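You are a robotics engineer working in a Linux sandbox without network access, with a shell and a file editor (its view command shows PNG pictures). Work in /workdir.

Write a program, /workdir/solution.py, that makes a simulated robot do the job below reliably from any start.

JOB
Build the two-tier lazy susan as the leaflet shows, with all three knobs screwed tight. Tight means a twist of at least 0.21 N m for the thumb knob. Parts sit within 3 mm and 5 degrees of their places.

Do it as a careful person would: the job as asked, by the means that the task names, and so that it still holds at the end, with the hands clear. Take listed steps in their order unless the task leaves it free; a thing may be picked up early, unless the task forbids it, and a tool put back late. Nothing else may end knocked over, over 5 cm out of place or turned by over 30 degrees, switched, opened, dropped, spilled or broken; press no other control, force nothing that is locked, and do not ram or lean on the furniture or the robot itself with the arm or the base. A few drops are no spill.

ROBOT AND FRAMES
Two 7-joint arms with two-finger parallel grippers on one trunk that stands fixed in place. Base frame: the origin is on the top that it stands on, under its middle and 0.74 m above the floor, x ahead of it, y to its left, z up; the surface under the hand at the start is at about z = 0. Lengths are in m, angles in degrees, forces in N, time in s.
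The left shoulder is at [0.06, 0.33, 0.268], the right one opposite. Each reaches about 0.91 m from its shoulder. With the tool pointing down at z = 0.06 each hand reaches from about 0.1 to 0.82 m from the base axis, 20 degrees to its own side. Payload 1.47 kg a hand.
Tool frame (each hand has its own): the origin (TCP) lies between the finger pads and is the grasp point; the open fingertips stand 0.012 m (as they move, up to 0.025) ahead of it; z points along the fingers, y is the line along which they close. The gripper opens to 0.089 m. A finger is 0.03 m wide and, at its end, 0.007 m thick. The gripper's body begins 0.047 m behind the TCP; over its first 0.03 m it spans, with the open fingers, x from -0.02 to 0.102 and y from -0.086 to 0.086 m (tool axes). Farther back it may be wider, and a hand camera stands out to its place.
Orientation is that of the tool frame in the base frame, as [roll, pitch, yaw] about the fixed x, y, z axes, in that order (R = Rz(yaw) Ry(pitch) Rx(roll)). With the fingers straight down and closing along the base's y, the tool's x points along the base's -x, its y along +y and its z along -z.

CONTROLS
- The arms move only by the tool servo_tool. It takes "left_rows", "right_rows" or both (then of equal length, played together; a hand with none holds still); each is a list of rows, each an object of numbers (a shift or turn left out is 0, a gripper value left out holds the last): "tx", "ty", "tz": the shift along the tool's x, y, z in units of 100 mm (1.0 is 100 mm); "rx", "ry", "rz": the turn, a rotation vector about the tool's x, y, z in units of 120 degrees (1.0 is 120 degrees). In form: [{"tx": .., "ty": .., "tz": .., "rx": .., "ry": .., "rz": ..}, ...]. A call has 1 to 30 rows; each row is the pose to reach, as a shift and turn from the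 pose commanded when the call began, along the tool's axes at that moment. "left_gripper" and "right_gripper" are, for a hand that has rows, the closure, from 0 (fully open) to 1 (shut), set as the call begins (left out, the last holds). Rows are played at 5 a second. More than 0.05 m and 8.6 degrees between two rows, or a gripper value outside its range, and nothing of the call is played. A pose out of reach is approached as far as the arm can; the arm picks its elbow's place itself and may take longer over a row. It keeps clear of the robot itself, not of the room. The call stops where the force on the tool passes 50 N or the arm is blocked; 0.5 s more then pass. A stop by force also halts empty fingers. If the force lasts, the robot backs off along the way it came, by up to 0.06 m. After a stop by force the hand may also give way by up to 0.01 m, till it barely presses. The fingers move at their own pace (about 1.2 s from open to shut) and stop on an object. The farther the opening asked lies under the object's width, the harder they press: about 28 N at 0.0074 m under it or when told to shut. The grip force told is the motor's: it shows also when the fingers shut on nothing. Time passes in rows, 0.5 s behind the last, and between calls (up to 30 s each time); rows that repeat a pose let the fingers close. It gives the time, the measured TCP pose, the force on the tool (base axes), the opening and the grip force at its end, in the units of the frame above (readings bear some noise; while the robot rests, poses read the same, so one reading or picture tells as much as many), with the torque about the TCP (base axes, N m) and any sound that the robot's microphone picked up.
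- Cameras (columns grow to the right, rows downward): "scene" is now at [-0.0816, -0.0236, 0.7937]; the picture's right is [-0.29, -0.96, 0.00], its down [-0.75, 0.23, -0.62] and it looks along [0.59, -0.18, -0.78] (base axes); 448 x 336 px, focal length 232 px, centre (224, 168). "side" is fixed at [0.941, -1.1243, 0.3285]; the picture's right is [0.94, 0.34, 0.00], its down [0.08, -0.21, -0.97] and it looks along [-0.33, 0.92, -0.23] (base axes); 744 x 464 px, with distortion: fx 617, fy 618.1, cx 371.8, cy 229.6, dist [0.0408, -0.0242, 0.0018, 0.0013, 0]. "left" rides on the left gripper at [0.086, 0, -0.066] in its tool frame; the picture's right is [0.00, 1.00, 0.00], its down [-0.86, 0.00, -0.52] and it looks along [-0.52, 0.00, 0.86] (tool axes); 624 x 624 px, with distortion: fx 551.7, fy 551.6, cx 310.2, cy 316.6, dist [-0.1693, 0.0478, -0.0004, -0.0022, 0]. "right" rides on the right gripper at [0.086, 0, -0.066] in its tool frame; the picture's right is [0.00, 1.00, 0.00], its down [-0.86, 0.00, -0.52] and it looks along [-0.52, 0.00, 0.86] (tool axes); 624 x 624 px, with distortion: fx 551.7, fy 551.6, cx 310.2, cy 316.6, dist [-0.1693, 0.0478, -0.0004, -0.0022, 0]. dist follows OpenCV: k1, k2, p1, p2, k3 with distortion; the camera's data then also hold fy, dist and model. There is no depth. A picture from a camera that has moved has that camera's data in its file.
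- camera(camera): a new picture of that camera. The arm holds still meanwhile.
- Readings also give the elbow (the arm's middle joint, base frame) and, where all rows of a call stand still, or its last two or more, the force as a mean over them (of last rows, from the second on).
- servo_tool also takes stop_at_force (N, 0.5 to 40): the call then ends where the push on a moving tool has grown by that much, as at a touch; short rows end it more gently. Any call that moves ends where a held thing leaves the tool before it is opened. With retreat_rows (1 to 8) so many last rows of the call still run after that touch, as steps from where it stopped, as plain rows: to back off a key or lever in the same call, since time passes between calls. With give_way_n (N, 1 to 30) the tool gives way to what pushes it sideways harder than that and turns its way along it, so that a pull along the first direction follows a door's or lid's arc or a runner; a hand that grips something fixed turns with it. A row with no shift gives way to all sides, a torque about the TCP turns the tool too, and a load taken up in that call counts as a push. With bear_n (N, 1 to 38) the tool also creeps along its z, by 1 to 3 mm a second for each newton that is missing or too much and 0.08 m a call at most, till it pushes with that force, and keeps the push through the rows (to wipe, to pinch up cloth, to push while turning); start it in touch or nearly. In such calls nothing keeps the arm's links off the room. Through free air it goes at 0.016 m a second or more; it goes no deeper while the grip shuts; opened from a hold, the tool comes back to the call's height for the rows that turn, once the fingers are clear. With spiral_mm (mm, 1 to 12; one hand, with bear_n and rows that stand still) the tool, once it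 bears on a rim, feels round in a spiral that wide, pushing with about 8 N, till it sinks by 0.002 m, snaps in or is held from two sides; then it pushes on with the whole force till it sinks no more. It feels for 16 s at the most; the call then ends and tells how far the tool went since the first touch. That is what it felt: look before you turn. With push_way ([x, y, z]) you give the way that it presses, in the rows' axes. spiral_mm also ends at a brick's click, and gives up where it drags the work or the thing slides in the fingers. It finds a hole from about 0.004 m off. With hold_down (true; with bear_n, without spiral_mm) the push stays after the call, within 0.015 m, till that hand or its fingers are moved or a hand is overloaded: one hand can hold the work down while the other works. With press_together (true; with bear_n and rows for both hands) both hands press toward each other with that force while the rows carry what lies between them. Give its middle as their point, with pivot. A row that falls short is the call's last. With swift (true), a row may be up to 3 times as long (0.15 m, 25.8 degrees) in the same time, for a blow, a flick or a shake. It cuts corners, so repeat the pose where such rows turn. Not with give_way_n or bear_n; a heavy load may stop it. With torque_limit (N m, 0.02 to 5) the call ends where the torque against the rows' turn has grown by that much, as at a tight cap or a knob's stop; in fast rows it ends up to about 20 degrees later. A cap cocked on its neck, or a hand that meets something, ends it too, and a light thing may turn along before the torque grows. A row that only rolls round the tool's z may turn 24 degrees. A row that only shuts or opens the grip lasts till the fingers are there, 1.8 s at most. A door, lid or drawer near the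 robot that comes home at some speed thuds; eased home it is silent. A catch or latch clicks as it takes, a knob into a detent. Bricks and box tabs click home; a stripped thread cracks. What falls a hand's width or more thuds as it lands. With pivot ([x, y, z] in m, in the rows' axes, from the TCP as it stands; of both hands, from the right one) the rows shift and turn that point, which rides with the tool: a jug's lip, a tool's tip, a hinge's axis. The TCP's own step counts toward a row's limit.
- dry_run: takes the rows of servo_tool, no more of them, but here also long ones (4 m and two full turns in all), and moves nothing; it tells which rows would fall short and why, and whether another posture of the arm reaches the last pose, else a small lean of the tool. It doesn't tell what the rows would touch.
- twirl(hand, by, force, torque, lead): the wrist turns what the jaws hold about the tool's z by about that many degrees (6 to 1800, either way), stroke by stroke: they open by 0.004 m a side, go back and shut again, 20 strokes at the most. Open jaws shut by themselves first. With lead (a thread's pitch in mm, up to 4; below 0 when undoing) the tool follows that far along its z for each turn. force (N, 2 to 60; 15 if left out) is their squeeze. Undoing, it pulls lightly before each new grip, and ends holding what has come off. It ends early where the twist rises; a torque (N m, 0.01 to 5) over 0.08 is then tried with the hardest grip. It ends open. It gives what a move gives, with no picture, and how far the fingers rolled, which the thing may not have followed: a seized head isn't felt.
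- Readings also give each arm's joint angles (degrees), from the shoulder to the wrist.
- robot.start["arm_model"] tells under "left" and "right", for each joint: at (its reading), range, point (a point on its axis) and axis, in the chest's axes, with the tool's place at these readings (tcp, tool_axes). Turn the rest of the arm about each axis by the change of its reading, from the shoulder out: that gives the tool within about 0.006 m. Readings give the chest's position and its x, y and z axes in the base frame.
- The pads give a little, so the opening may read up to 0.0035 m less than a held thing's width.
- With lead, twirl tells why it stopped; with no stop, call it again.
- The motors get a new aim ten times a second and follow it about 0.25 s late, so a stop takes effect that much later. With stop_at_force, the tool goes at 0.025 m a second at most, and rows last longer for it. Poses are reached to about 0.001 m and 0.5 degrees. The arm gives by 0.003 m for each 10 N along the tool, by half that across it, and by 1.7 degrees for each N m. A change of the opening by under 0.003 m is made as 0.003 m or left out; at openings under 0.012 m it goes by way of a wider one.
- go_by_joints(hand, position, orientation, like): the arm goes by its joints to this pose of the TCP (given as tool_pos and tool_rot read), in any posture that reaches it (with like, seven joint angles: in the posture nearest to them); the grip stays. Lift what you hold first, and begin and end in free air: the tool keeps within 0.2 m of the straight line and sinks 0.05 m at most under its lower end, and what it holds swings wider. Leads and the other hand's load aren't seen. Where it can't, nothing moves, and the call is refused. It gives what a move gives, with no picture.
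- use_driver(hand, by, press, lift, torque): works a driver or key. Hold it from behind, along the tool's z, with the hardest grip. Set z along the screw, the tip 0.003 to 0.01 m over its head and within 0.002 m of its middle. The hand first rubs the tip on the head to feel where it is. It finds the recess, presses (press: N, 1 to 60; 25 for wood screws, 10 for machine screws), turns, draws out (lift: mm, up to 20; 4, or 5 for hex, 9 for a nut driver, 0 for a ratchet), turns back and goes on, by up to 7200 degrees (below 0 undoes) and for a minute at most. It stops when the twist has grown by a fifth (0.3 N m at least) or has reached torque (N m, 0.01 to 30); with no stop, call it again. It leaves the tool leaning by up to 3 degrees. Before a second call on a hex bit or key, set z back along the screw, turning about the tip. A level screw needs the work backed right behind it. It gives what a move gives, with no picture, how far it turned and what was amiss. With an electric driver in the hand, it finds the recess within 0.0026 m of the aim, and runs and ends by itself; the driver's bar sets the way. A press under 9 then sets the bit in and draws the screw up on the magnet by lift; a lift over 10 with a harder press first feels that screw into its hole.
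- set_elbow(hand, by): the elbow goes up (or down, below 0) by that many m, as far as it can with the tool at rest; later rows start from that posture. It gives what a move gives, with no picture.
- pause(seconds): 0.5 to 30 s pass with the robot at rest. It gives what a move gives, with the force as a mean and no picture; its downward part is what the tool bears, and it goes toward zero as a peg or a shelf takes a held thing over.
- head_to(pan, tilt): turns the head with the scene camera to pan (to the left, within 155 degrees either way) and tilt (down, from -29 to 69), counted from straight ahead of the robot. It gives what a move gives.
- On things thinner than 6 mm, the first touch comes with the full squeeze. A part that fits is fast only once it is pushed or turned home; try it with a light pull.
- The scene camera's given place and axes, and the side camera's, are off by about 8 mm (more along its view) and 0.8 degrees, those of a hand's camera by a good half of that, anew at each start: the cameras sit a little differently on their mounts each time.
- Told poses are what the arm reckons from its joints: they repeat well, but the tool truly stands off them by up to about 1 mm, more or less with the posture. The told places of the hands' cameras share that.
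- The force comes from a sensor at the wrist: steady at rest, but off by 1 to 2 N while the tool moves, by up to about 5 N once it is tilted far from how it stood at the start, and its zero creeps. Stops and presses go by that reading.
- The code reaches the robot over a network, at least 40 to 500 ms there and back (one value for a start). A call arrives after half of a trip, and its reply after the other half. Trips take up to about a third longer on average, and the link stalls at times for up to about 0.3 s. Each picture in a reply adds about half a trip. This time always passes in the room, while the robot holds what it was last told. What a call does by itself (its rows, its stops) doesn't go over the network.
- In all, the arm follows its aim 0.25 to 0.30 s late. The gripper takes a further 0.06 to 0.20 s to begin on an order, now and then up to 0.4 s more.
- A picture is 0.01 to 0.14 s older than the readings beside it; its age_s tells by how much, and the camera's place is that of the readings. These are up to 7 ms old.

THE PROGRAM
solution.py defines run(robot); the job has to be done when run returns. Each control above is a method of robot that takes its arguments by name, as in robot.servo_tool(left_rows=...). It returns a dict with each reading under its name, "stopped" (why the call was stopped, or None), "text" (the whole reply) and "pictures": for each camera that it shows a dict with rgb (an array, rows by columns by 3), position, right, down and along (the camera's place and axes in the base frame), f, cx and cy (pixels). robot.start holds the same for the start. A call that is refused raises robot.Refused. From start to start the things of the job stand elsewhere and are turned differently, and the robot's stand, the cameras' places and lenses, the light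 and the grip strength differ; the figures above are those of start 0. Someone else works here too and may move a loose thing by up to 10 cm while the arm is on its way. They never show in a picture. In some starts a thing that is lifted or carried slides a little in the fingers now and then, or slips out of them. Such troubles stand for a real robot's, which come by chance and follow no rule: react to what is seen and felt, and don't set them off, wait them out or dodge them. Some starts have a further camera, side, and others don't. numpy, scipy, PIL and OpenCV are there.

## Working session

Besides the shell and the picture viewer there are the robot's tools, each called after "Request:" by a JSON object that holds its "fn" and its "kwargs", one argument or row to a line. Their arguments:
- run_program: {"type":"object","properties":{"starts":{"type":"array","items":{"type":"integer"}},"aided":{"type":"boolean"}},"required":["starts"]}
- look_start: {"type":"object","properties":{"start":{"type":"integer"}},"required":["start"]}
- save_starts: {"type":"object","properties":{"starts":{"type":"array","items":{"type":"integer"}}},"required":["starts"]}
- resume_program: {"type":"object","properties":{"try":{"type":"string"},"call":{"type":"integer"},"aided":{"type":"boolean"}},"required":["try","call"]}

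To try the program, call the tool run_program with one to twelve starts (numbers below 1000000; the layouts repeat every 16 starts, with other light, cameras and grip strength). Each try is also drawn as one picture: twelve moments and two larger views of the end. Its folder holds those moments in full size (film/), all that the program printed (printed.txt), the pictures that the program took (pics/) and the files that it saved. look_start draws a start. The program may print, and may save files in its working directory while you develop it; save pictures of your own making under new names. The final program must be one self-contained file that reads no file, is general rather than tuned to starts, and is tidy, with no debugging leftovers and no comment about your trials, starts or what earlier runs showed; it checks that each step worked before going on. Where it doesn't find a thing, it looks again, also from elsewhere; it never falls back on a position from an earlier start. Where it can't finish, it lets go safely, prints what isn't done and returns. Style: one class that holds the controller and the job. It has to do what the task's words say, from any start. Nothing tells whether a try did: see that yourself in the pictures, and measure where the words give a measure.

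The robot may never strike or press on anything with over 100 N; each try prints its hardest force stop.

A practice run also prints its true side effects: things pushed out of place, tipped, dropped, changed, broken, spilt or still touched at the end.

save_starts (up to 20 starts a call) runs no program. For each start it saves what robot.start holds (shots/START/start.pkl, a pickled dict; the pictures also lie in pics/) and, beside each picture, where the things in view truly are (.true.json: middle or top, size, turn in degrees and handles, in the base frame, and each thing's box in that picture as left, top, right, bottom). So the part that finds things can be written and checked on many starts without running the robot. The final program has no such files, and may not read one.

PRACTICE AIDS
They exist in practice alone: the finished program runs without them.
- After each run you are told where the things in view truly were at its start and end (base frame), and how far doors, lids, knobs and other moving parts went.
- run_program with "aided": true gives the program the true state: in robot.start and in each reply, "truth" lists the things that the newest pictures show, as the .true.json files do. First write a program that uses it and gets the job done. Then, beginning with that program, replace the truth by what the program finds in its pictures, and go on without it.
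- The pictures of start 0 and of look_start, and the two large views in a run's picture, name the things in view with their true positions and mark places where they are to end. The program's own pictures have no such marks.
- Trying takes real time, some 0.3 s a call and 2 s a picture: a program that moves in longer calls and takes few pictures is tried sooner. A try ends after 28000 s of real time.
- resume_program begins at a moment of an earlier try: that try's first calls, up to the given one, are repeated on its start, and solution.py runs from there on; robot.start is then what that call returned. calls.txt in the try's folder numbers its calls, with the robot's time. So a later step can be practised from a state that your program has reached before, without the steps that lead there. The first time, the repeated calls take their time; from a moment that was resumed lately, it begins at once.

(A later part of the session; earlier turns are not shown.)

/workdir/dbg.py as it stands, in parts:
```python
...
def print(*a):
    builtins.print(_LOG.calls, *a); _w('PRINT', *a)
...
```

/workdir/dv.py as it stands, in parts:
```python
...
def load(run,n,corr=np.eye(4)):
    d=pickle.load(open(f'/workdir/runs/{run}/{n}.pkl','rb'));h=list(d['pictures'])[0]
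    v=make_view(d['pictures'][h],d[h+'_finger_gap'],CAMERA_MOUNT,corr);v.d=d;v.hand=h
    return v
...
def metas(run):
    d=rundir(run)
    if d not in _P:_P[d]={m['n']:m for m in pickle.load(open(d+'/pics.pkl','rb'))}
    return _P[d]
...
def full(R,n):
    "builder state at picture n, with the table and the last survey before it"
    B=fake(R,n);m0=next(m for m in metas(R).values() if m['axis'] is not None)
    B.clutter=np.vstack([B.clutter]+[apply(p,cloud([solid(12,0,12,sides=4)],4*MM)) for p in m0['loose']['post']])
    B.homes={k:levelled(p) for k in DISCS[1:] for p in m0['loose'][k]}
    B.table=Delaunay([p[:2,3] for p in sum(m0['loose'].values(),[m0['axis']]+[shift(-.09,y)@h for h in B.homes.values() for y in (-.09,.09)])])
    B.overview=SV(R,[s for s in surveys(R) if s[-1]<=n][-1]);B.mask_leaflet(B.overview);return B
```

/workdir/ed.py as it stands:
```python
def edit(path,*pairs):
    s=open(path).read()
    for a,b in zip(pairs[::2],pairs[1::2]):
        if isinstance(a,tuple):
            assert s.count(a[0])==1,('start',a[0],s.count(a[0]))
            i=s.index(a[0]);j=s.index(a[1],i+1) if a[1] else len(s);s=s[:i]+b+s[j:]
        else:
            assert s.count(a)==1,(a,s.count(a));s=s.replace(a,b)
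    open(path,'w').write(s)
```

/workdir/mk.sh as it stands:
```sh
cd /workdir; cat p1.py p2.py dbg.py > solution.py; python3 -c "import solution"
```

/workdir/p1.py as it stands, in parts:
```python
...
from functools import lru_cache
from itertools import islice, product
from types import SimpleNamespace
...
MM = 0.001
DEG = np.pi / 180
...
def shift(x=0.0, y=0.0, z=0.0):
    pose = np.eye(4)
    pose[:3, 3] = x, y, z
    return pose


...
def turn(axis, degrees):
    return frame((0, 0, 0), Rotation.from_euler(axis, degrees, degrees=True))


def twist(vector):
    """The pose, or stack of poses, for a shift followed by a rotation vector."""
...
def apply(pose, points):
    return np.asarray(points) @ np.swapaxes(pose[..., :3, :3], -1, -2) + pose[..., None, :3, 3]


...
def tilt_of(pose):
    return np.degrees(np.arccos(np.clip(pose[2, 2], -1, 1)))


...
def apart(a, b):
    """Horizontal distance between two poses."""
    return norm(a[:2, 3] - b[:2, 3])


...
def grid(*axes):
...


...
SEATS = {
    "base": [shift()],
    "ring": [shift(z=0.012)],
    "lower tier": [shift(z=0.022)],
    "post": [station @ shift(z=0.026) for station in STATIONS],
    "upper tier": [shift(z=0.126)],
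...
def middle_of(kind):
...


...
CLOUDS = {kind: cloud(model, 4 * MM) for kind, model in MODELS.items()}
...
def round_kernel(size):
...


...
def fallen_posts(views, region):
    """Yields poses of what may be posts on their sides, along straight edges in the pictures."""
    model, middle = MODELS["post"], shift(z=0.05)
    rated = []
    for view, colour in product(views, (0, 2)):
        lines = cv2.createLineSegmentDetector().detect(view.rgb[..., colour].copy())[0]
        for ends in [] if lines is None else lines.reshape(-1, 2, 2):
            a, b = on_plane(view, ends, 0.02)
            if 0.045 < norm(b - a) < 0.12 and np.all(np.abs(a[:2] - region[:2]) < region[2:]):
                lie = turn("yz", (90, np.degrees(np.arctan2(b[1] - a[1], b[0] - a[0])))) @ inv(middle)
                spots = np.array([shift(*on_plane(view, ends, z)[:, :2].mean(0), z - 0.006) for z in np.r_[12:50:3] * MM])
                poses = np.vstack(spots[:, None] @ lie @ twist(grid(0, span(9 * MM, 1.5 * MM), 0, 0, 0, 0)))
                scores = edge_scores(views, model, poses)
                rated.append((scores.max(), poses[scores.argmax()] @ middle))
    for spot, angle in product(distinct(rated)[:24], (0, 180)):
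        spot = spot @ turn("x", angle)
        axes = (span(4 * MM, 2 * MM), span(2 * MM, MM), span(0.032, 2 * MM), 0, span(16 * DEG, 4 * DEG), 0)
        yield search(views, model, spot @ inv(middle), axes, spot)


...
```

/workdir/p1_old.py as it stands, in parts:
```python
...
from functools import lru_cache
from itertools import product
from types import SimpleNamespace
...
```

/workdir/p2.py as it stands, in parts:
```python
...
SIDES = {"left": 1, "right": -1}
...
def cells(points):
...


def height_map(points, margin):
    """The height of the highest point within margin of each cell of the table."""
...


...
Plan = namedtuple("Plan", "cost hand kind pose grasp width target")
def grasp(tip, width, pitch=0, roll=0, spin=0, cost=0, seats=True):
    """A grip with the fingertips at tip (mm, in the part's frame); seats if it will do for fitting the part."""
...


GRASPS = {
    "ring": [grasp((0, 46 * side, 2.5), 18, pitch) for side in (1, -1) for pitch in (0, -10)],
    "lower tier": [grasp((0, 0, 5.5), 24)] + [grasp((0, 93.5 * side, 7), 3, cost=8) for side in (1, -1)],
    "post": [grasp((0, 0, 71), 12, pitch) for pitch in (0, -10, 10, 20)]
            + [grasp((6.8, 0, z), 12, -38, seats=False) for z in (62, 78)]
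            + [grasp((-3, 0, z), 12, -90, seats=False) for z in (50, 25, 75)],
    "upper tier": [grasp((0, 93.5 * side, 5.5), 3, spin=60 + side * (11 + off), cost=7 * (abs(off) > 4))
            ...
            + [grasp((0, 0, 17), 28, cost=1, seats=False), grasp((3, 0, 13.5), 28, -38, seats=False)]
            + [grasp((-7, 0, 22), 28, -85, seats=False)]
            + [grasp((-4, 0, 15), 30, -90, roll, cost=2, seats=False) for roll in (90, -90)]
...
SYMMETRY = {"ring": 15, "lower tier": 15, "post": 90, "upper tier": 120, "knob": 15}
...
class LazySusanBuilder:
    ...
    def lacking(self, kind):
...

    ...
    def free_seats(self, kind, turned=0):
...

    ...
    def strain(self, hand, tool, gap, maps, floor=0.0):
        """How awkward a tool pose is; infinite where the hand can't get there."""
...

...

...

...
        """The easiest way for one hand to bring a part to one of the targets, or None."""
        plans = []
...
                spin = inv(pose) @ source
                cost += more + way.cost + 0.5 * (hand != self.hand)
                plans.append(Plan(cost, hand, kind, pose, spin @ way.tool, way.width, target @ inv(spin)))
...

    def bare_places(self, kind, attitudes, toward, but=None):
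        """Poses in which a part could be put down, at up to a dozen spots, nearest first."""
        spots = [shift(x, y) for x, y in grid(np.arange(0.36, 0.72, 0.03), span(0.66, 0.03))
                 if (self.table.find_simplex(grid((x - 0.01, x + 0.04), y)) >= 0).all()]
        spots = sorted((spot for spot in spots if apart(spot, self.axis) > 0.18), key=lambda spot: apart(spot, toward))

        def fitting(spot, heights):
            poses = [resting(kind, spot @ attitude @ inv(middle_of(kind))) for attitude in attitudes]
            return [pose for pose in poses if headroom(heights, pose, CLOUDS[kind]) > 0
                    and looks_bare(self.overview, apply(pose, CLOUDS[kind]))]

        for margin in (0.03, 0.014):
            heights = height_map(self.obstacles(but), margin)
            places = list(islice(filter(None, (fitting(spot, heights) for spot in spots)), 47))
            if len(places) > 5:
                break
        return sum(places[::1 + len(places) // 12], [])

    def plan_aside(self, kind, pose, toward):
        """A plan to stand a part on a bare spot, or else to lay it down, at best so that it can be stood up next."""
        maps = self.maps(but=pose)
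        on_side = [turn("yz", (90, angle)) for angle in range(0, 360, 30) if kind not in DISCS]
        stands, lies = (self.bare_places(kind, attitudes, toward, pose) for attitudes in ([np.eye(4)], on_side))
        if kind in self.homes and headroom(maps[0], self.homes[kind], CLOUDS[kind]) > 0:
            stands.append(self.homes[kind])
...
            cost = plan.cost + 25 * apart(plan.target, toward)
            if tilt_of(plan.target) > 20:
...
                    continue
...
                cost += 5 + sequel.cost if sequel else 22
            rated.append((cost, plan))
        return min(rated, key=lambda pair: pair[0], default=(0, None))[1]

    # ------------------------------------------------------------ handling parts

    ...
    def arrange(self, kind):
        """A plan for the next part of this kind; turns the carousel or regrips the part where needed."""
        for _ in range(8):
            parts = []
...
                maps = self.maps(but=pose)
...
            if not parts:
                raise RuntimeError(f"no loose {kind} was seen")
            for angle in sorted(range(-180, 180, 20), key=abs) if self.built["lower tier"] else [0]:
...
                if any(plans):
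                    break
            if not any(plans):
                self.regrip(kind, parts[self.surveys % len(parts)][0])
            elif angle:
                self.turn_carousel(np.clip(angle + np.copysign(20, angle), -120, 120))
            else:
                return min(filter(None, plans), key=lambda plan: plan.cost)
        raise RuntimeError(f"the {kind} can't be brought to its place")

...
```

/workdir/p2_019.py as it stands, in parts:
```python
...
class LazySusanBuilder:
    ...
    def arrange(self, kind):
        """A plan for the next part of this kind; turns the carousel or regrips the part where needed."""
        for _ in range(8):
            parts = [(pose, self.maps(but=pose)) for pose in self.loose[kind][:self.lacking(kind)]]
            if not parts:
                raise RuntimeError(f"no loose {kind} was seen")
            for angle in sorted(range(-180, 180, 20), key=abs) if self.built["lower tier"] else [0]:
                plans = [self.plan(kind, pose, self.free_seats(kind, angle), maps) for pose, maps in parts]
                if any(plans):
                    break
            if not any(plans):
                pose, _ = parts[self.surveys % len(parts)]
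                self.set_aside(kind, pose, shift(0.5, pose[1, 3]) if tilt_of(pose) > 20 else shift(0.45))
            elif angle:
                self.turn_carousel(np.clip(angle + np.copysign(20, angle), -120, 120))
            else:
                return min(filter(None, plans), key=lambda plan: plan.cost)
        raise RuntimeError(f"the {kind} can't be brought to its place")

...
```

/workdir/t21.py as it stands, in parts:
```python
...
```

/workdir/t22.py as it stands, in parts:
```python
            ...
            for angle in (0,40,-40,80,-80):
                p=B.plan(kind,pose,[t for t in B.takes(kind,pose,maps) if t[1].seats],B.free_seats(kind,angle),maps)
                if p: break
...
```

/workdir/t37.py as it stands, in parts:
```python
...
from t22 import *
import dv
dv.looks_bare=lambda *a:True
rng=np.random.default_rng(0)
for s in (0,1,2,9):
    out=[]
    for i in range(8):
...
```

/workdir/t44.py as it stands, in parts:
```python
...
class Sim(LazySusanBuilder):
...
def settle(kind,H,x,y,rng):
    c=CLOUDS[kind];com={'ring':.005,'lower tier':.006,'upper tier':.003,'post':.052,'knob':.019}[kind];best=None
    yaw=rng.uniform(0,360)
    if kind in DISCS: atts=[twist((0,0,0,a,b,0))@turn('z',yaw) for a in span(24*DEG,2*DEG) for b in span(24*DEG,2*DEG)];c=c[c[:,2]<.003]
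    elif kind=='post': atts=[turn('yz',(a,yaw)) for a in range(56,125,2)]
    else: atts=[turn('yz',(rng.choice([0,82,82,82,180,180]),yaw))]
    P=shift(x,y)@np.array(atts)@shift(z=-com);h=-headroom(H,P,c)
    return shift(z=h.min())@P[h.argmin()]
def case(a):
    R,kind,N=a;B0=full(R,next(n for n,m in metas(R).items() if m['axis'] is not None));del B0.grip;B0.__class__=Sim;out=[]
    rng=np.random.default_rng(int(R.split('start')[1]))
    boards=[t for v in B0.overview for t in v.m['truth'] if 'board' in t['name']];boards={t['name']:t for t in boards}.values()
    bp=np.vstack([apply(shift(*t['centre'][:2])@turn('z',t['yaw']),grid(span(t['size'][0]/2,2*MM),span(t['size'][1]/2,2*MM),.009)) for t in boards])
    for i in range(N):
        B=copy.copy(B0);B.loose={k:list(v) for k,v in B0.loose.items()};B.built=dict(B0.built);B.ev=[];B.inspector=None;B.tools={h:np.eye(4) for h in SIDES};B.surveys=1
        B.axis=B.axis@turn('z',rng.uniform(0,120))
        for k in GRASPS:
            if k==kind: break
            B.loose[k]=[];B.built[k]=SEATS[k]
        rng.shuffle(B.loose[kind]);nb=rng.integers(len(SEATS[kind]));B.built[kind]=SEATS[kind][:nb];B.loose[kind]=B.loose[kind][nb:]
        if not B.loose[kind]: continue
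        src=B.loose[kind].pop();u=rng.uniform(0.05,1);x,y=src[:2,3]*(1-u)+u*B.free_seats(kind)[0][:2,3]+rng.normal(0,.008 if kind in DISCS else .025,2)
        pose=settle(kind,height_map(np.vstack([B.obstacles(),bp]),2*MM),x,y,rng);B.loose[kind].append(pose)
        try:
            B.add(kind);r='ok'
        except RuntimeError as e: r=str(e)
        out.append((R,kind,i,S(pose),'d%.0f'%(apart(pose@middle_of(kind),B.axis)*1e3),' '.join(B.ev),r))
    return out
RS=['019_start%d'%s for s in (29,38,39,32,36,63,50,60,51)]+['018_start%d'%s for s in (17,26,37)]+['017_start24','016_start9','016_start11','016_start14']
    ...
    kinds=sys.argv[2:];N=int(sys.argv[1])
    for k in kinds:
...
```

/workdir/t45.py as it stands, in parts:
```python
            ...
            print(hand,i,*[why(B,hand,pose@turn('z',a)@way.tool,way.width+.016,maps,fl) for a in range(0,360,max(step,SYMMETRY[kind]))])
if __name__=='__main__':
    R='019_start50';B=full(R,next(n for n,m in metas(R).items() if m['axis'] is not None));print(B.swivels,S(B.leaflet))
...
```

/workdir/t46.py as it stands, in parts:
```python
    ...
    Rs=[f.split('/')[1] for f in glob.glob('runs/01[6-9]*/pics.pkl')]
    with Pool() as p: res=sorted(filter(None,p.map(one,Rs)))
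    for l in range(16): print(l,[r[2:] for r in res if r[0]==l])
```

```bash
cd /workdir; kill 9597 9600 9601; python3 - <<'E'
from ed import edit
edit('p2.py',
('    def plan(self, kind','    def bare_places('),
'''    def easiest(self, hand, kind, way, poses, maps):
        """The least strain of a grip on a part at any of these poses, and the equivalent pose that gives it."""
        spins = twist(grid(0, 0, 0, 0, 0, np.arange(0, 360, SYMMETRY[kind]) * DEG))
        floors = [apply(pose, CLOUDS[kind])[:, 2].min() for pose in poses]
        options = [(self.strain(hand, spun @ way.tool, way.width + 0.016, maps, floor), spun)
                   for pose, floor in zip(poses, floors) for spun in pose @ spins]
        return min(options, key=lambda option: option[0], default=(np.inf, None))

    def takes(self, kind, pose, maps):
        """The ways in which a hand can take a part: (hand, grip, strain, equivalent pose)."""
        options = [(hand, way, *self.easiest(hand, kind, way, [pose], maps)) for hand, way in product(SIDES, GRASPS[kind])]
        return [option for option in options if option[2] < np.inf]

    def plan(self, kind, pose, takes, targets, maps):
        """The easiest way for one hand to bring a part to one of the targets, or None."""
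        plans = []
        for hand, way, cost, source in takes:
            more, target = self.easiest(hand, kind, way, targets, maps)
            if more < np.inf:
                spin = inv(pose) @ source
                cost += more + way.cost + 0.5 * (hand != self.hand)
                plans.append(Plan(cost, hand, kind, pose, spin @ way.tool, way.width, target @ inv(spin)))
        return min(plans, key=lambda plan: plan.cost, default=None)

''',
('        rated = []\n        for plan in filter','    # -----'),
'''        takes, rated = self.takes(kind, pose, maps), []
        for plan in filter(None, (self.plan(kind, pose, takes, [place], maps) for place in stands + lies)):
            cost = plan.cost + 25 * apart(plan.target, toward)
            if tilt_of(plan.target) > 20:
                if any(other < cost + 5 for other, _ in rated):
                    continue
                roomy = [maps[1]] * 2
                sequel = self.plan(kind, plan.target, self.takes(kind, plan.target, roomy), stands[:4], roomy)
                cost += 5 + sequel.cost if sequel else 22
            rated.append((cost, plan))
        return min(rated, key=lambda pair: pair[0], default=(0, None))[1]

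''',
('''            parts = [(pose, self.maps(but=pose))''','''                if any(plans):'''),
'''            parts = []
            for pose in self.loose[kind][:self.lacking(kind)]:
                maps = self.maps(but=pose)
                parts.append((pose, [take for take in self.takes(kind, pose, maps) if take[1].seats], maps))
            if not parts:
                raise RuntimeError(f"no loose {kind} was seen")
            for angle in sorted(range(-180, 180, 20), key=abs) if self.built["lower tier"] else [0]:
                plans = [self.plan(kind, pose, takes, self.free_seats(kind, angle), maps) for pose, takes, maps in parts]
''')
edit('t22.py',"p=B.plan(kind,pose,B.free_seats","p=B.plan(kind,pose,[t for t in B.takes(kind,pose,maps) if t[1].seats],B.free_seats")
edit('t44.py',("    with Pool() as p: res=",None),'''    for k in kinds:
        with Pool(maxtasksperchild=1) as p: r=sum(p.map(case,[(R,k,N) for R in RS],1),[])
        bad=[x for x in r if x[-1]!='ok'];print(k,len(bad),'of',len(r),flush=True);pickle.dump(r,open('/tmp/t44_%s.pkl'%k,'wb'))
        for x in bad[:14]: print('  ',x[0],*x[2:6],x[6][:16],flush=True)
''')
E
export OMP_NUM_THREADS=1 OPENBLAS_NUM_THREADS=1; sh mk.sh; nohup python3 t44.py 6 post knob ring "lower tier" > /tmp/t44.txt 2>&1 &
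sleep 540; cat /tmp/t44.txt
```

```text
post 27 of 96
   019_start29 1 (556.4 -255.2 64.6 y-6.2 t56.0) d267 pickr seat no hand can take
   019_start29 2 (409.1 -60.2 57.4 y162.8 t106.0) d66 pickr seat turn turn turn turn turn turn turn turn the post can't b
   019_start29 3 (512.0 -99.1 67.5 y169.8 t124.0) d112 pickr seat pickr seat turn turn turn turn turn turn turn turn the post can't b
   019_start38 5 (503.4 84.1 33.2 y-11.3 t80.0) d11 pickr seat turn turn turn turn turn turn turn turn the post can't b
   019_start32 0 (550.4 -386.6 15.0 y-7.1 t90.0) d242 pickr seat no hand can take
   019_start32 3 (612.6 -342.3 14.9 y-13.8 t78.0) d229  no hand can take
   019_start32 4 (673.3 -268.9 6.0 y18.4 t90.0) d208 pickr seat pickr seat no hand can take
   019_start36 3 (612.4 -288.5 15.0 y97.1 t90.0) d186 pickr seat turn turn turn turn turn turn turn turn the post can't b
   019_start36 4 (668.1 -279.3 15.0 y108.4 t90.0) d199 pickr seat pickr seat no hand can take
   019_start63 3 (571.3 -196.1 15.0 y9.5 t90.0) d173 turn turn turn turn turn turn turn turn the post can't b
   019_start63 4 (602.1 40.7 31.2 y-133.3 t84.0) d30 pickr seat pickr seat turn turn turn turn turn turn turn turn the post can't b
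   019_start50 0 (593.7 -121.5 66.1 y-156.6 t124.0) d114 turn turn turn turn turn turn turn turn the post can't b
   019_start60 0 (438.0 110.0 30.6 y-11.5 t78.0) d69 pickr seat pickr seat turn turn turn turn turn turn turn turn the post can't b
   019_start60 2 (468.0 -65.0 51.4 y-140.0 t92.0) d76 pickr seat pickl down90 pickl down90 pickl down90 pickl down90 pickl down90 pickl down90 pickl down90 pickl down90 the post can't b
```

```bash
cd /workdir; cat > t47.py <<'E'
from t45 import *
def state(R,kind,i):
    got=[]
    old=Sim.add
    def add(s,k): got.append(s)
    Sim.add=add;case((R,kind,i+1));Sim.add=old
    return got
if __name__=='__main__':
    kind=sys.argv[1];r=[x for x in pickle.load(open('/tmp/t44_%s.pkl'%kind,'rb')) if x[-1]!='ok'];cache={}
    for x in r:
        if x[0] not in cache: cache={x[0]:state(x[0],kind,5)}
        B=cache[x[0]][x[2]];p=B.loose[kind][-1];B.loose[kind]=[p];maps=B.maps(but=p)
        tk=B.takes(kind,p,maps)
        print(x[0][4:],x[2],S(p@middle_of(kind)),x[4],'roll%.0f'%np.degrees(np.arcsin(abs(p[2,1]))),[(h[0],[g is w for g in GRASPS[kind]].index(True)) for h,w,c,_ in tk],x[5][-30:],flush=True)
E
timeout 500 python3 t47.py post; cat /tmp/t44.txt | tail -n +16
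```

```text
start29 1 (603.1 -260.3 96.3 y-6.2 t56.0) d267 roll0 [] pickr seat
start29 2 (461.1 -76.3 41.8 y162.8 t106.0) d66 roll0 [('r', 7)]  turn turn turn turn turn turn
start29 3 (558.2 -107.4 35.9 y169.8 t124.0) d112 roll0 []  turn turn turn turn turn turn
start38 5 (558.1 73.1 43.1 y-11.3 t80.0) d11 roll0 [('r', 6), ('r', 7), ('r', 8)]  turn turn turn turn turn turn
start32 0 (605.8 -398.3 15.0 y-7.1 t90.0) d242 roll0 [] pickr seat
start32 3 (666.4 -355.5 26.6 y-13.8 t78.0) d229 roll0 [] 
start32 4 (727.5 -252.6 6.0 y18.4 t90.0) d208 roll0 [] pickr seat pickr seat
start36 3 (603.8 -232.5 15.0 y97.1 t90.0) d186 roll0 []  turn turn turn turn turn turn
start36 4 (656.4 -223.8 15.0 y108.4 t90.0) d199 roll0 [] pickr seat pickr seat
start63 3 (627.2 -187.2 15.0 y9.5 t90.0) d173 roll0 []  turn turn turn turn turn turn
start63 4 (563.4 -0.2 37.1 y-133.3 t84.0) d30 roll0 [('l', 6), ('l', 7), ('r', 6), ('r', 7)]  turn turn turn turn turn turn
start50 0 (636.8 -102.9 34.4 y-156.6 t124.0) d114 roll0 []  turn turn turn turn turn turn
start60 0 (492.4 99.0 42.3 y-11.5 t78.0) d69 roll0 []  turn turn turn turn turn turn
start60 2 (511.4 -28.6 49.4 y-140.0 t92.0) d76 roll0 [('l', 6), ('l', 7), ('l', 8)] wn90 pickl down90 pickl down90
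start51 3 (611.4 -280.6 15.0 y18.4 t90.0) d259 roll0 [] pickr seat
start51 5 (491.8 -163.6 12.6 y-166.0 t84.0) d107 roll0 []  turn turn turn turn turn turn
start26 1 (611.8 -297.8 22.6 y-13.5 t84.0) d238 roll0 [] pickr seat
start37 0 (678.9 -66.8 50.6 y-7.0 t76.0) d61 roll0 []  turn turn turn turn turn turn
start37 4 (716.6 -140.5 6.0 y9.5 t90.0) d137 roll0 []  turn turn turn turn turn turn
start37 5 (696.0 -95.7 51.4 y6.0 t84.0) d91 roll0 []  turn turn turn turn turn turn
start9 1 (652.9 -137.2 27.7 y119.0 t116.0) d148 roll0 [('r', 6), ('r', 7), ('r', 8)] wn89 pickl down89 pickl down89
start9 2 (653.7 -172.8 12.6 y-93.3 t84.0) d173 roll0 [('r', 6), ('r', 7)] wn89 pickl down89 pickl down89
start9 5 (615.5 -185.8 20.1 y-98.6 t106.0) d163 roll0 [('l', 8), ('r', 7), ('r', 8)] wn89 pickr down89 pickr down89
start11 0 (699.1 -339.2 22.1 y25.4 t84.0) d285 roll0 [] pickr seat
start11 3 (574.4 -293.5 15.0 y123.7 t90.0) d206 roll0 [('r', 6), ('r', 7), ('r', 8)] wn90 pickr down90 pickr down90
start14 0 (546.7 -11.2 47.6 y94.4 t94.0) d45 roll0 [('l', 6), ('l', 7), ('l', 8), ('r', 4), ('r', 5), ('r', 6), ('r', 7), ('r', 8)]  turn turn turn turn turn turn
start14 4 (696.8 -254.1 13.9 y171.9 t92.0) d248 roll0 [] pickr seat pickr seat
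```

```bash
cd /workdir; cat > t48.py <<'E'
from t47 import *
kind=sys.argv[1]
for a in sys.argv[2:]:
    s,i=a.split(':');R=next(r for r in RS if r.endswith('start'+s));B=state(R,kind,int(i))[-1];p=B.loose[kind][-1];B.loose[kind]=[p];maps=B.maps(but=p);fl=apply(p,CLOUDS[kind])[:,2].min()
    print(a,S(p@middle_of(kind)),end=': ')
    for hand in SIDES:
        for j,way in enumerate(GRASPS[kind]):
            w=[why(B,hand,p@turn('z',t)@way.tool,way.width+.016,maps,fl) for t in range(0,360,SYMMETRY[kind])];w=[x for x in w if x!='A']
            if len(w)>3: w=[sorted(set(x.rstrip('-0123456789') for x in w))]
            if w: print(hand[0],j,*w,end=' | ')
    print()
E
timeout 500 python3 t48.py post 32:0 32:4 36:3 36:4 63:3 51:3 14:4 60:0 37:0 51:5; cat /tmp/t44.txt | tail -n +16
```

```text
32:0 (605.8 -398.3 15.0 y-7.1 t90.0): l 4 R-409 | l 5 R-423 | l 6 R-188 | l 7 R-169 | l 8 R-207 | r 4 R-104 | r 5 R-120 | r 6 W | r 7 W | r 8 W | 
32:4 (727.5 -252.6 6.0 y18.4 t90.0): l 4 R-338 | l 5 R-349 | l 6 R-164 | l 7 R-152 | l 8 R-178 | r 4 R-223 | r 5 R-239 | r 6 W | r 7 W | r 8 W | 
36:3 (603.8 -232.5 15.0 y97.1 t90.0): l 4 H-48 | l 5 H-23 | l 6 R-71 | l 7 R-91 | l 8 R-51 | r 4 H-48 | r 5 H-23 | r 6 H-10 | r 7 H-10 | r 8 H-10 | 
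36:4 (656.4 -223.8 15.0 y108.4 t90.0): l 4 H-12 | l 5 H-14 | l 6 R-102 | l 7 R-123 | l 8 R-82 | r 4 H-12 | r 5 H-14 | r 6 H-10 | r 7 H-10 | r 8 H-10 | 
63:3 (627.2 -187.2 15.0 y9.5 t90.0): l 4 R-242 | l 5 R-254 | l 6 R-47 | l 7 R-32 | l 8 R-62 | r 4 R-138 | r 5 R-154 | r 6 W | r 7 W | r 8 W | 
51:3 (611.4 -280.6 15.0 y18.4 t90.0): l 4 R-195 | l 5 R-201 | l 6 R-105 | l 7 R-101 | l 8 R-109 | r 4 R-85 | r 5 R-100 | r 6 W | r 7 W | r 8 W | 
14:4 (696.8 -254.1 13.9 y171.9 t92.0): l 4 R-389 | l 5 R-403 | l 6 R-149 | l 7 R-129 | l 8 R-170 | r 4 R-198 | r 5 R-214 | r 6 W | r 7 W | r 8 W | 
60:0 (492.4 99.0 42.3 y-11.5 t78.0): l 3 R-74 | l 4 W | l 5 W | l 6 W | l 7 W | l 8 W | r 3 R-103 | r 4 R-31 | r 5 R-43 | r 6 H-10 | r 7 H-15 | r 8 H-4 | 
37:0 (678.9 -66.8 50.6 y-7.0 t76.0): l 3 R-295 | l 4 R-205 | l 5 R-220 | l 6 W | l 7 W | l 8 W | r 3 R-225 | r 4 R-137 | r 5 R-152 | r 6 W | r 7 W | r 8 W | 
51:5 (491.8 -163.6 12.6 y-166.0 t84.0): l 4 L-15 | l 5 L-26 | l 6 H-40 | l 7 H-42 | l 8 H-37 | r 4 L-27 | r 5 L-39 | r 6 H-40 | r 7 H-42 | r 8 H-37 | 
```

```bash
cd /workdir; ps -u $(id -u) -o pid,args | grep "t44.py 6 post" | grep -v grep | awk '{print $1}' | xargs -r kill; tail -n +16 /tmp/t44.txt; python3 - <<'E'
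from ed import edit
edit('p2.py',
'''            + [grasp((-3, 0, z), 12, -90, seats=False) for z in (50, 25, 75)],''',
'''            + [grasp((-3, 0, z), 12, -90, roll, cost=abs(z - 50) / 30, seats=False)
               for z in (8, 29, 50, 71, 92) for roll in (0, 180)],''',
'''            + [grasp((-7, 0, 22), 28, -85, seats=False)]''',
'''            + [grasp((-7, 0, 22), 28, -85, roll, seats=False) for roll in (0, 180)]''')
edit('t44.py',"    for i in range(N):\n",'''    import dv
    lo,hi=cv2.erode(height_map(bp,2*MM),round_kernel(13)),height_map(bp,.014)
    dv.looks_bare=lambda v,p:lo[cells(p)].min()==hi[cells(p)].max()
    for i in range(N):
''',"range(56,125,2)","range(66,115,2)")
E
export OMP_NUM_THREADS=1 OPENBLAS_NUM_THREADS=1; sh mk.sh; nohup python3 t44.py 6 post knob > /tmp/t44.txt 2>&1 &
sleep 420; cat /tmp/t44.txt
```

```text
knob 7 of 96
   019_start39 4 (529.2 10.6 10.7 y10.3 t82.0) d144 pickl seat turn turn turn turn turn turn turn turn the knob can't b
   019_start39 5 (537.5 10.2 10.7 y-121.8 t82.0) d125 turn turn turn turn turn turn turn turn the knob can't b
   019_start32 4 (580.9 -16.6 19.7 y-121.0 t82.0) d141 pickr seat turn turn turn turn turn turn turn turn the knob can't b
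   019_start63 2 (480.0 98.5 18.6 y137.4 t82.0) d163 pickl seat turn turn turn turn turn turn turn turn the knob can't b
   019_start60 4 (545.7 390.3 38.4 y-105.8 t180.0) d365 pickl seat pickr seat pickl down90 pickr down90 pickr down89 pickr down89 pickr down89 pickr down89 pickr down89 pickr down89 the knob can't b
   018_start26 1 (621.0 -35.3 10.7 y-172.9 t82.0) d121 pickl seat pickl seat turn turn turn turn turn turn turn turn the knob can't b
   017_start24 0 (463.8 191.4 19.7 y-92.7 t82.0) d158 pickr seat turn turn turn turn turn turn turn turn the knob can't b
ring 0 of 96
lower tier 0 of 96
post 8 of 96
   019_start38 5 (503.4 84.1 33.2 y-11.3 t80.0) d11 pickr seat turn turn turn turn turn turn turn turn the post can't b
   019_start36 3 (612.4 -288.5 15.0 y97.1 t90.0) d186 pickr seat turn turn turn turn turn turn turn turn the post can't b
   019_start36 4 (668.1 -279.3 15.0 y108.4 t90.0) d199 pickr seat pickr seat no hand can take
   019_start63 4 (602.1 40.7 31.2 y-133.3 t84.0) d30 pickr seat pickr seat turn turn turn turn turn turn turn turn the post can't b
   019_start60 0 (438.0 110.0 30.6 y-11.5 t78.0) d69 pickr seat pickr seat turn turn turn turn turn turn turn turn the post can't b
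   019_start51 5 (546.5 -150.0 6.7 y-166.0 t84.0) d107 pickr seat turn turn turn turn turn turn turn turn the post can't b
   018_start26 2 (491.6 -129.1 53.5 y-93.5 t102.0) d15 pickr seat pickr seat turn turn turn turn turn turn turn turn the post can't b
   018_start37 0 (624.3 -60.1 36.9 y-7.0 t76.0) d61 pickr seat pickr seat turn turn turn turn turn turn turn turn the post can't b
knob 7 of 96
   019_start39 4 (529.2 10.6 10.7 y10.3 t82.0) d144 pickl seat turn turn turn turn turn turn turn turn the knob can't b
   019_start39 5 (537.5 10.2 10.7 y-121.8 t82.0) d125 turn turn turn turn turn turn turn turn the knob can't b
   019_start32 4 (580.9 -16.6 19.7 y-121.0 t82.0) d141 pickr seat turn turn turn turn turn turn turn turn the knob can't b
   019_start60 0 (487.6 105.5 158.1 y168.5 t180.0) d74 pickl seat pickr seat pickl down89 pickr down89 pickr down89 pickr down89 pickr down89 pickr down89 pickr down89 pickr down89 the knob can't b
   019_start60 4 (545.7 390.3 38.4 y-105.8 t180.0) d365 pickl seat pickr seat pickl down90 pickl down90 pickl down90 pickl down90 pickl down90 pickl down90 pickl down90 pickl down90 the knob can't b
   018_start26 1 (621.0 -35.3 10.7 y-172.9 t82.0) d121 pickl seat pickl seat turn turn turn turn turn turn turn turn the knob can't b
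   017_start24 0 (463.8 191.4 19.7 y-92.7 t82.0) d158 pickr seat turn turn turn turn turn turn turn turn the knob can't b
```

```bash
cd /workdir; python3 - <<'E'
from ed import edit
edit('p2.py',
'''            + [grasp((-7, 0, 22), 28, -85, roll, seats=False) for roll in (0, 180)]''',
'''            + [grasp(tip, 28, pitch, roll, seats=False) for roll in (0, 180)
               for tip, pitch in (((-4, 0, 20), -60), ((-7, 0, 22), -85), ((-4, 0, 24), -110))]''')
E
export OMP_NUM_THREADS=1 OPENBLAS_NUM_THREADS=1; cat > t49.py <<'E'
from t47 import *
kind=sys.argv[1]
pk=Sim.pick
def pick(s,p): print('   ',p.hand,'c%.1f'%p.cost,S(p.pose@middle_of(kind)),'lean%.0f'%(180-tilt_of(p.pose@p.grasp)),'->',S(p.target@middle_of(kind)),'lean%.0f'%(180-tilt_of(p.target@p.grasp)));pk(s,p);assert len(s.ev)<7
Sim.pick=pick
for a in sys.argv[2:]:
    s,i=a.split(':');R=next(r for r in RS if r.endswith('start'+s));B=state(R,kind,int(i))[-1];p=B.loose[kind][-1];B.loose[kind]=[p];B.built[kind]=SEATS[kind][:2];print(a,S(B.axis))
    try: B.add(kind);print('  ok',B.ev)
    except Exception as e: print('  ',e,B.ev[:4],[S(p)[:12] for p in B.bare_places(kind,[np.eye(4)],shift(.5,p[1,3]),p)])
E
timeout 560 python3 t49.py knob 60:4 39:4 39:5 32:4 26:1 24:0
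```

```text
60:4 (467.8 34.2 -1.3 y68.9 t0.0)
    left c17.6 (545.7 390.3 23.7 y-105.8 t180.0) lean38 -> (450.0 360.0 22.1 y-178.6 t90.0) lean52
    left c1.2 (450.0 360.0 22.1 y-178.6 t90.0) lean5 -> (510.0 360.0 22.1 y115.9 t90.0) lean5
    left c1.3 (510.0 360.0 22.1 y115.9 t90.0) lean5 -> (510.0 360.0 22.1 y115.9 t90.0) lean5
    left c1.3 (510.0 360.0 22.1 y115.9 t90.0) lean5 -> (510.0 360.0 22.1 y115.9 t90.0) lean5
    ['pickl', 'down90', 'pickl', 'down90'] ['(510.0 390.0', '(480.0 360.0', '(450.0 360.0', '(450.0 330.0', '(510.0 300.0', '(450.0 300.0', '(420.0 300.0', '(540.0 270.0', '(360.0 420.0', '(480.0 240.0', '(390.0 270.0', '(360.0 270.0']
39:4 (413.9 -48.7 0.1 y20.8 t0.0)
    right c8.7 (543.5 13.2 12.7 y10.3 t82.0) lean22 -> (390.0 150.0 22.1 y117.5 t90.0) lean30
    left c10.0 (390.0 150.0 22.1 y117.5 t90.0) lean52 -> (480.0 180.0 23.7 y135.0 t0.0) lean38
    left c0.0 (480.0 180.0 23.7 y135.0 t0.0) lean0 -> (403.3 -113.9 150.8 y95.8 t0.0) lean0
  ok ['pickr', 'down90', 'pickl', 'down0', 'pickl', 'seat']
39:5 (413.9 -48.7 0.1 y66.8 t0.0)
   the knob can't be brought to its place ['turn', 'turn', 'turn', 'turn'] ['(570.0 60.0 ', '(450.0 150.0', '(480.0 180.0', '(390.0 150.0', '(510.0 210.0', '(450.0 210.0', '(600.0 210.0', '(540.0 240.0', '(510.0 -240.', '(450.0 -240.', '(540.0 270.0', '(390.0 -240.']
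32:4 (538.2 -166.1 -0.2 y39.2 t0.0)
    left c5.0 (573.4 -29.1 21.7 y-121.0 t82.0) lean28 -> (510.0 90.0 22.1 y94.3 t90.0) lean20
    left c7.8 (510.0 90.0 22.1 y94.3 t90.0) lean52 -> (510.0 90.0 23.7 y-180.0 t0.0) lean38
    right c0.0 (510.0 90.0 23.7 y-180.0 t0.0) lean0 -> (548.8 -231.2 150.5 y144.2 t0.0) lean0
  ok ['pickl', 'down89', 'pickl', 'down0', 'pickr', 'seat']
26:1 (497.7 -88.9 1.2 y20.3 t0.0)
   the knob can't be brought to its place ['turn', 'turn', 'turn', 'turn'] ['(540.0 90.0 ', '(420.0 90.0 ', '(540.0 120.0', '(600.0 120.0', '(450.0 150.0', '(480.0 180.0', '(600.0 -240.', '(480.0 210.0', '(420.0 210.0', '(540.0 240.0', '(510.0 -330.', '(570.0 -330.']
24:0 (433.8 21.6 1.2 y39.6 t0.0)
    left c4.5 (463.2 176.8 21.7 y-92.7 t82.0) lean28 -> (510.0 270.0 22.1 y140.1 t90.0) lean20
    left c8.5 (510.0 270.0 22.1 y140.1 t90.0) lean52 -> (510.0 270.0 23.7 y135.0 t0.0) lean38
    left c0.0 (510.0 270.0 23.7 y135.0 t0.0) lean0 -> (444.8 -43.5 151.9 y99.6 t0.0) lean0
  ok ['pickl', 'down90', 'pickl', 'down0', 'pickl', 'seat']
```

```bash
cd /workdir; python3 - <<'E'
from ed import edit
edit('p2.py',
'''"""Poses in which a part could be put down, at up to a dozen spots, nearest first."""''','''"""Poses in which a part could be put down, nearest first; farther off, fewer spots are kept."""''',
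'''list(islice(filter(None, (fitting(spot, heights) for spot in spots)), 47))''','''list(filter(None, (fitting(spot, heights) for spot in spots)))''',
'''        return sum(places[::1 + len(places) // 12], [])''',
'''        kept = (np.linspace(0, 1, 21) ** 2 * len(places)).astype(int)
        return [pose for number, poses in enumerate(places) if number in kept for pose in poses]''',
'''                roomy = [maps[1]] * 2
                sequel = self.plan(kind, plan.target, self.takes(kind, plan.target, roomy), stands[:4], roomy)''',
'''                roomy, near = [maps[1]] * 2, sorted(stands, key=lambda place: apart(place, plan.target))[:5]
                sequel = self.plan(kind, plan.target, self.takes(kind, plan.target, roomy), near, roomy)''')
edit('p1.py','import islice, product','import product')
E
grep -n islice p1.py p2.py
export OMP_NUM_THREADS=1 OPENBLAS_NUM_THREADS=1; time timeout 560 python3 t49.py knob 60:4 60:0 39:4; cat > t50.py <<'E'
from t44 import *
def one(R):
    B=full(R,next(n for n,m in metas(R).items() if m['axis'] is not None));del B.grip;B.__class__=Sim;B.ev=[];B.inspector=None;B.tools={h:np.eye(4) for h in SIDES};t=time.process_time();r=''
    try:
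        for k in GRASPS: B.add(k)
    except RuntimeError as e: r=str(e)
    return '%s %s %s %.0fs'%(R[9:],' '.join(B.ev).replace('pick','').replace(' seat',''),r,time.process_time()-t)
if __name__=='__main__':
    with Pool(maxtasksperchild=1) as p: print('\n'.join(p.map(one,RS+['019_start55','019_start61','018_start18'],1)))
E
timeout 400 python3 t50.py
```

```text
60:4 (467.8 34.2 -1.3 y68.9 t0.0)
    left c18.4 (545.7 390.3 23.7 y-105.8 t180.0) lean38 -> (480.0 330.0 22.1 y-178.6 t90.0) lean52
    left c1.2 (480.0 330.0 22.1 y-178.6 t90.0) lean5 -> (510.0 330.0 22.1 y115.9 t90.0) lean5
    left c1.3 (510.0 330.0 22.1 y115.9 t90.0) lean5 -> (510.0 330.0 22.1 y115.9 t90.0) lean5
    left c1.3 (510.0 330.0 22.1 y115.9 t90.0) lean5 -> (510.0 330.0 22.1 y115.9 t90.0) lean5
    ['pickl', 'down90', 'pickl', 'down90'] ['(510.0 390.0', '(510.0 360.0', '(480.0 420.0', '(450.0 390.0', '(450.0 360.0', '(540.0 330.0', '(420.0 420.0', '(540.0 300.0', '(390.0 420.0', '(390.0 330.0', '(360.0 420.0', '(540.0 240.0', '(360.0 270.0', '(510.0 -150.', '(540.0 -180.', '(450.0 -210.', '(420.0 -240.', '(480.0 -300.']
60:0 (467.8 34.2 -1.3 y38.9 t0.0)
    right c8.3 (487.6 105.5 143.4 y168.5 t180.0) lean38 -> (390.0 -150.0 22.1 y-150.0 t90.0) lean52
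    right c2.4 (390.0 -150.0 22.1 y-150.0 t90.0) lean5 -> (510.0 -180.0 22.1 y-0.0 t90.0) lean5
    right c7.4 (510.0 -180.0 22.1 y-0.0 t90.0) lean52 -> (510.0 -180.0 23.7 y-30.0 t0.0) lean38
    right c0.0 (510.0 -180.0 23.7 y-30.0 t0.0) lean0 -> (478.0 -31.0 149.4 y-6.1 t0.0) lean0
    ['pickr', 'down90', 'pickr', 'down89'] ['(510.0 210.0', '(420.0 210.0', '(510.0 240.0', '(540.0 240.0', '(420.0 240.0', '(540.0 270.0', '(360.0 210.0', '(480.0 300.0', '(420.0 300.0', '(540.0 330.0', '(510.0 360.0', '(450.0 -150.', '(510.0 390.0', '(360.0 360.0', '(480.0 -210.', '(390.0 420.0', '(420.0 -240.', '(480.0 -300.']
39:4 (413.9 -48.7 0.1 y20.8 t0.0)
    right c10.6 (543.5 13.2 12.7 y10.3 t82.0) lean22 -> (540.0 150.0 22.1 y-179.4 t90.0) lean30
    right c9.3 (540.0 150.0 22.1 y-179.4 t90.0) lean52 -> (510.0 150.0 23.7 y-30.0 t0.0) lean38
    left c0.0 (510.0 150.0 23.7 y-30.0 t0.0) lean0 -> (403.3 -113.9 150.8 y-69.2 t0.0) lean0
  ok ['pickr', 'down89', 'pickr', 'down0', 'pickl', 'seat']
29 l r r r r l l l l down90 l down0 l  9s
38 l r r r r l l l l  2s
39 l r r r r r l l l down90 l down89 l down0 l  21s
32 l r r r r r r l l  1s
36 l r r r r l l l l  1s
63 l r r r r r r l l  2s
50 l l down0 r r r r l l l l  3s
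60 l r r r r l l l r  2s
51 l r r r r r l l l  2s
17 l l l r l l l l l  1s
26 r r down0 r r r r r r l l  4s
37 l r r r r r r l l  1s
24 l r r r r l l l r  2s
9 l r r r r r r l l  2s
11 l l down0 r r r r r r l l  3s
14 l r r r r l l l l  1s
55 l r r r r r l l l down90 l down0 l  11s
61 l r r r r l l l l down90 l down0 l  9s
18 l l down0 r r r r l l l l  3s
real	0m49.665s
user	0m49.444s
sys	0m0.156s
```

```bash
cd /workdir; python3 - <<'E'
from ed import edit
edit('p2.py','cost += 5 + sequel.cost if sequel else 22','cost += 5 + sequel.cost if sequel else 16 + 60 * abs(plan.target[1, 3])')
E
export OMP_NUM_THREADS=1 OPENBLAS_NUM_THREADS=1; timeout 300 python3 t49.py knob 60:4 | cut -c1-150; timeout 250 python3 t50.py | grep down; cp p1.py p1_020.py; cp p2.py p2_020.py; cat p1.py p2.py dbg.py stage.py > solution.py; python3 -c "import solution"
```

```text
60:4 (467.8 34.2 -1.3 y68.9 t0.0)
    left c16.7 (545.7 390.3 23.7 y-105.8 t180.0) lean38 -> (390.0 210.0 22.1 y121.2 t90.0) lean52
    right c3.8 (390.0 210.0 22.1 y121.2 t90.0) lean5 -> (510.0 -180.0 22.1 y61.1 t90.0) lean5
    right c7.4 (510.0 -180.0 22.1 y61.1 t90.0) lean52 -> (510.0 -180.0 23.7 y15.0 t0.0) lean38
    right c0.0 (510.0 -180.0 23.7 y15.0 t0.0) lean0 -> (509.3 -17.2 149.4 y38.9 t0.0) lean0
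    ['pickl', 'down89', 'pickr', 'down89'] ['(510.0 390.0', '(510.0 360.0', '(480.0 420.0', '(450.0 390.0', '(450.0 360.0', '(540.0 330.0', '(420.0 42
29 l r r r r l l l l down90 l down0 l  10s
39 l r r r r r l l l down90 l down90 l down0 l  23s
50 l l down0 r r r r l l l l  3s
26 r r down0 r r r r r r l l  4s
11 l l down0 r r r r r r l l  3s
55 l r r r r r l l l down90 l down0 l  12s
61 l r r r r l l l l down90 l down0 l  10s
18 l l down0 r r r r l l l l  3s
```

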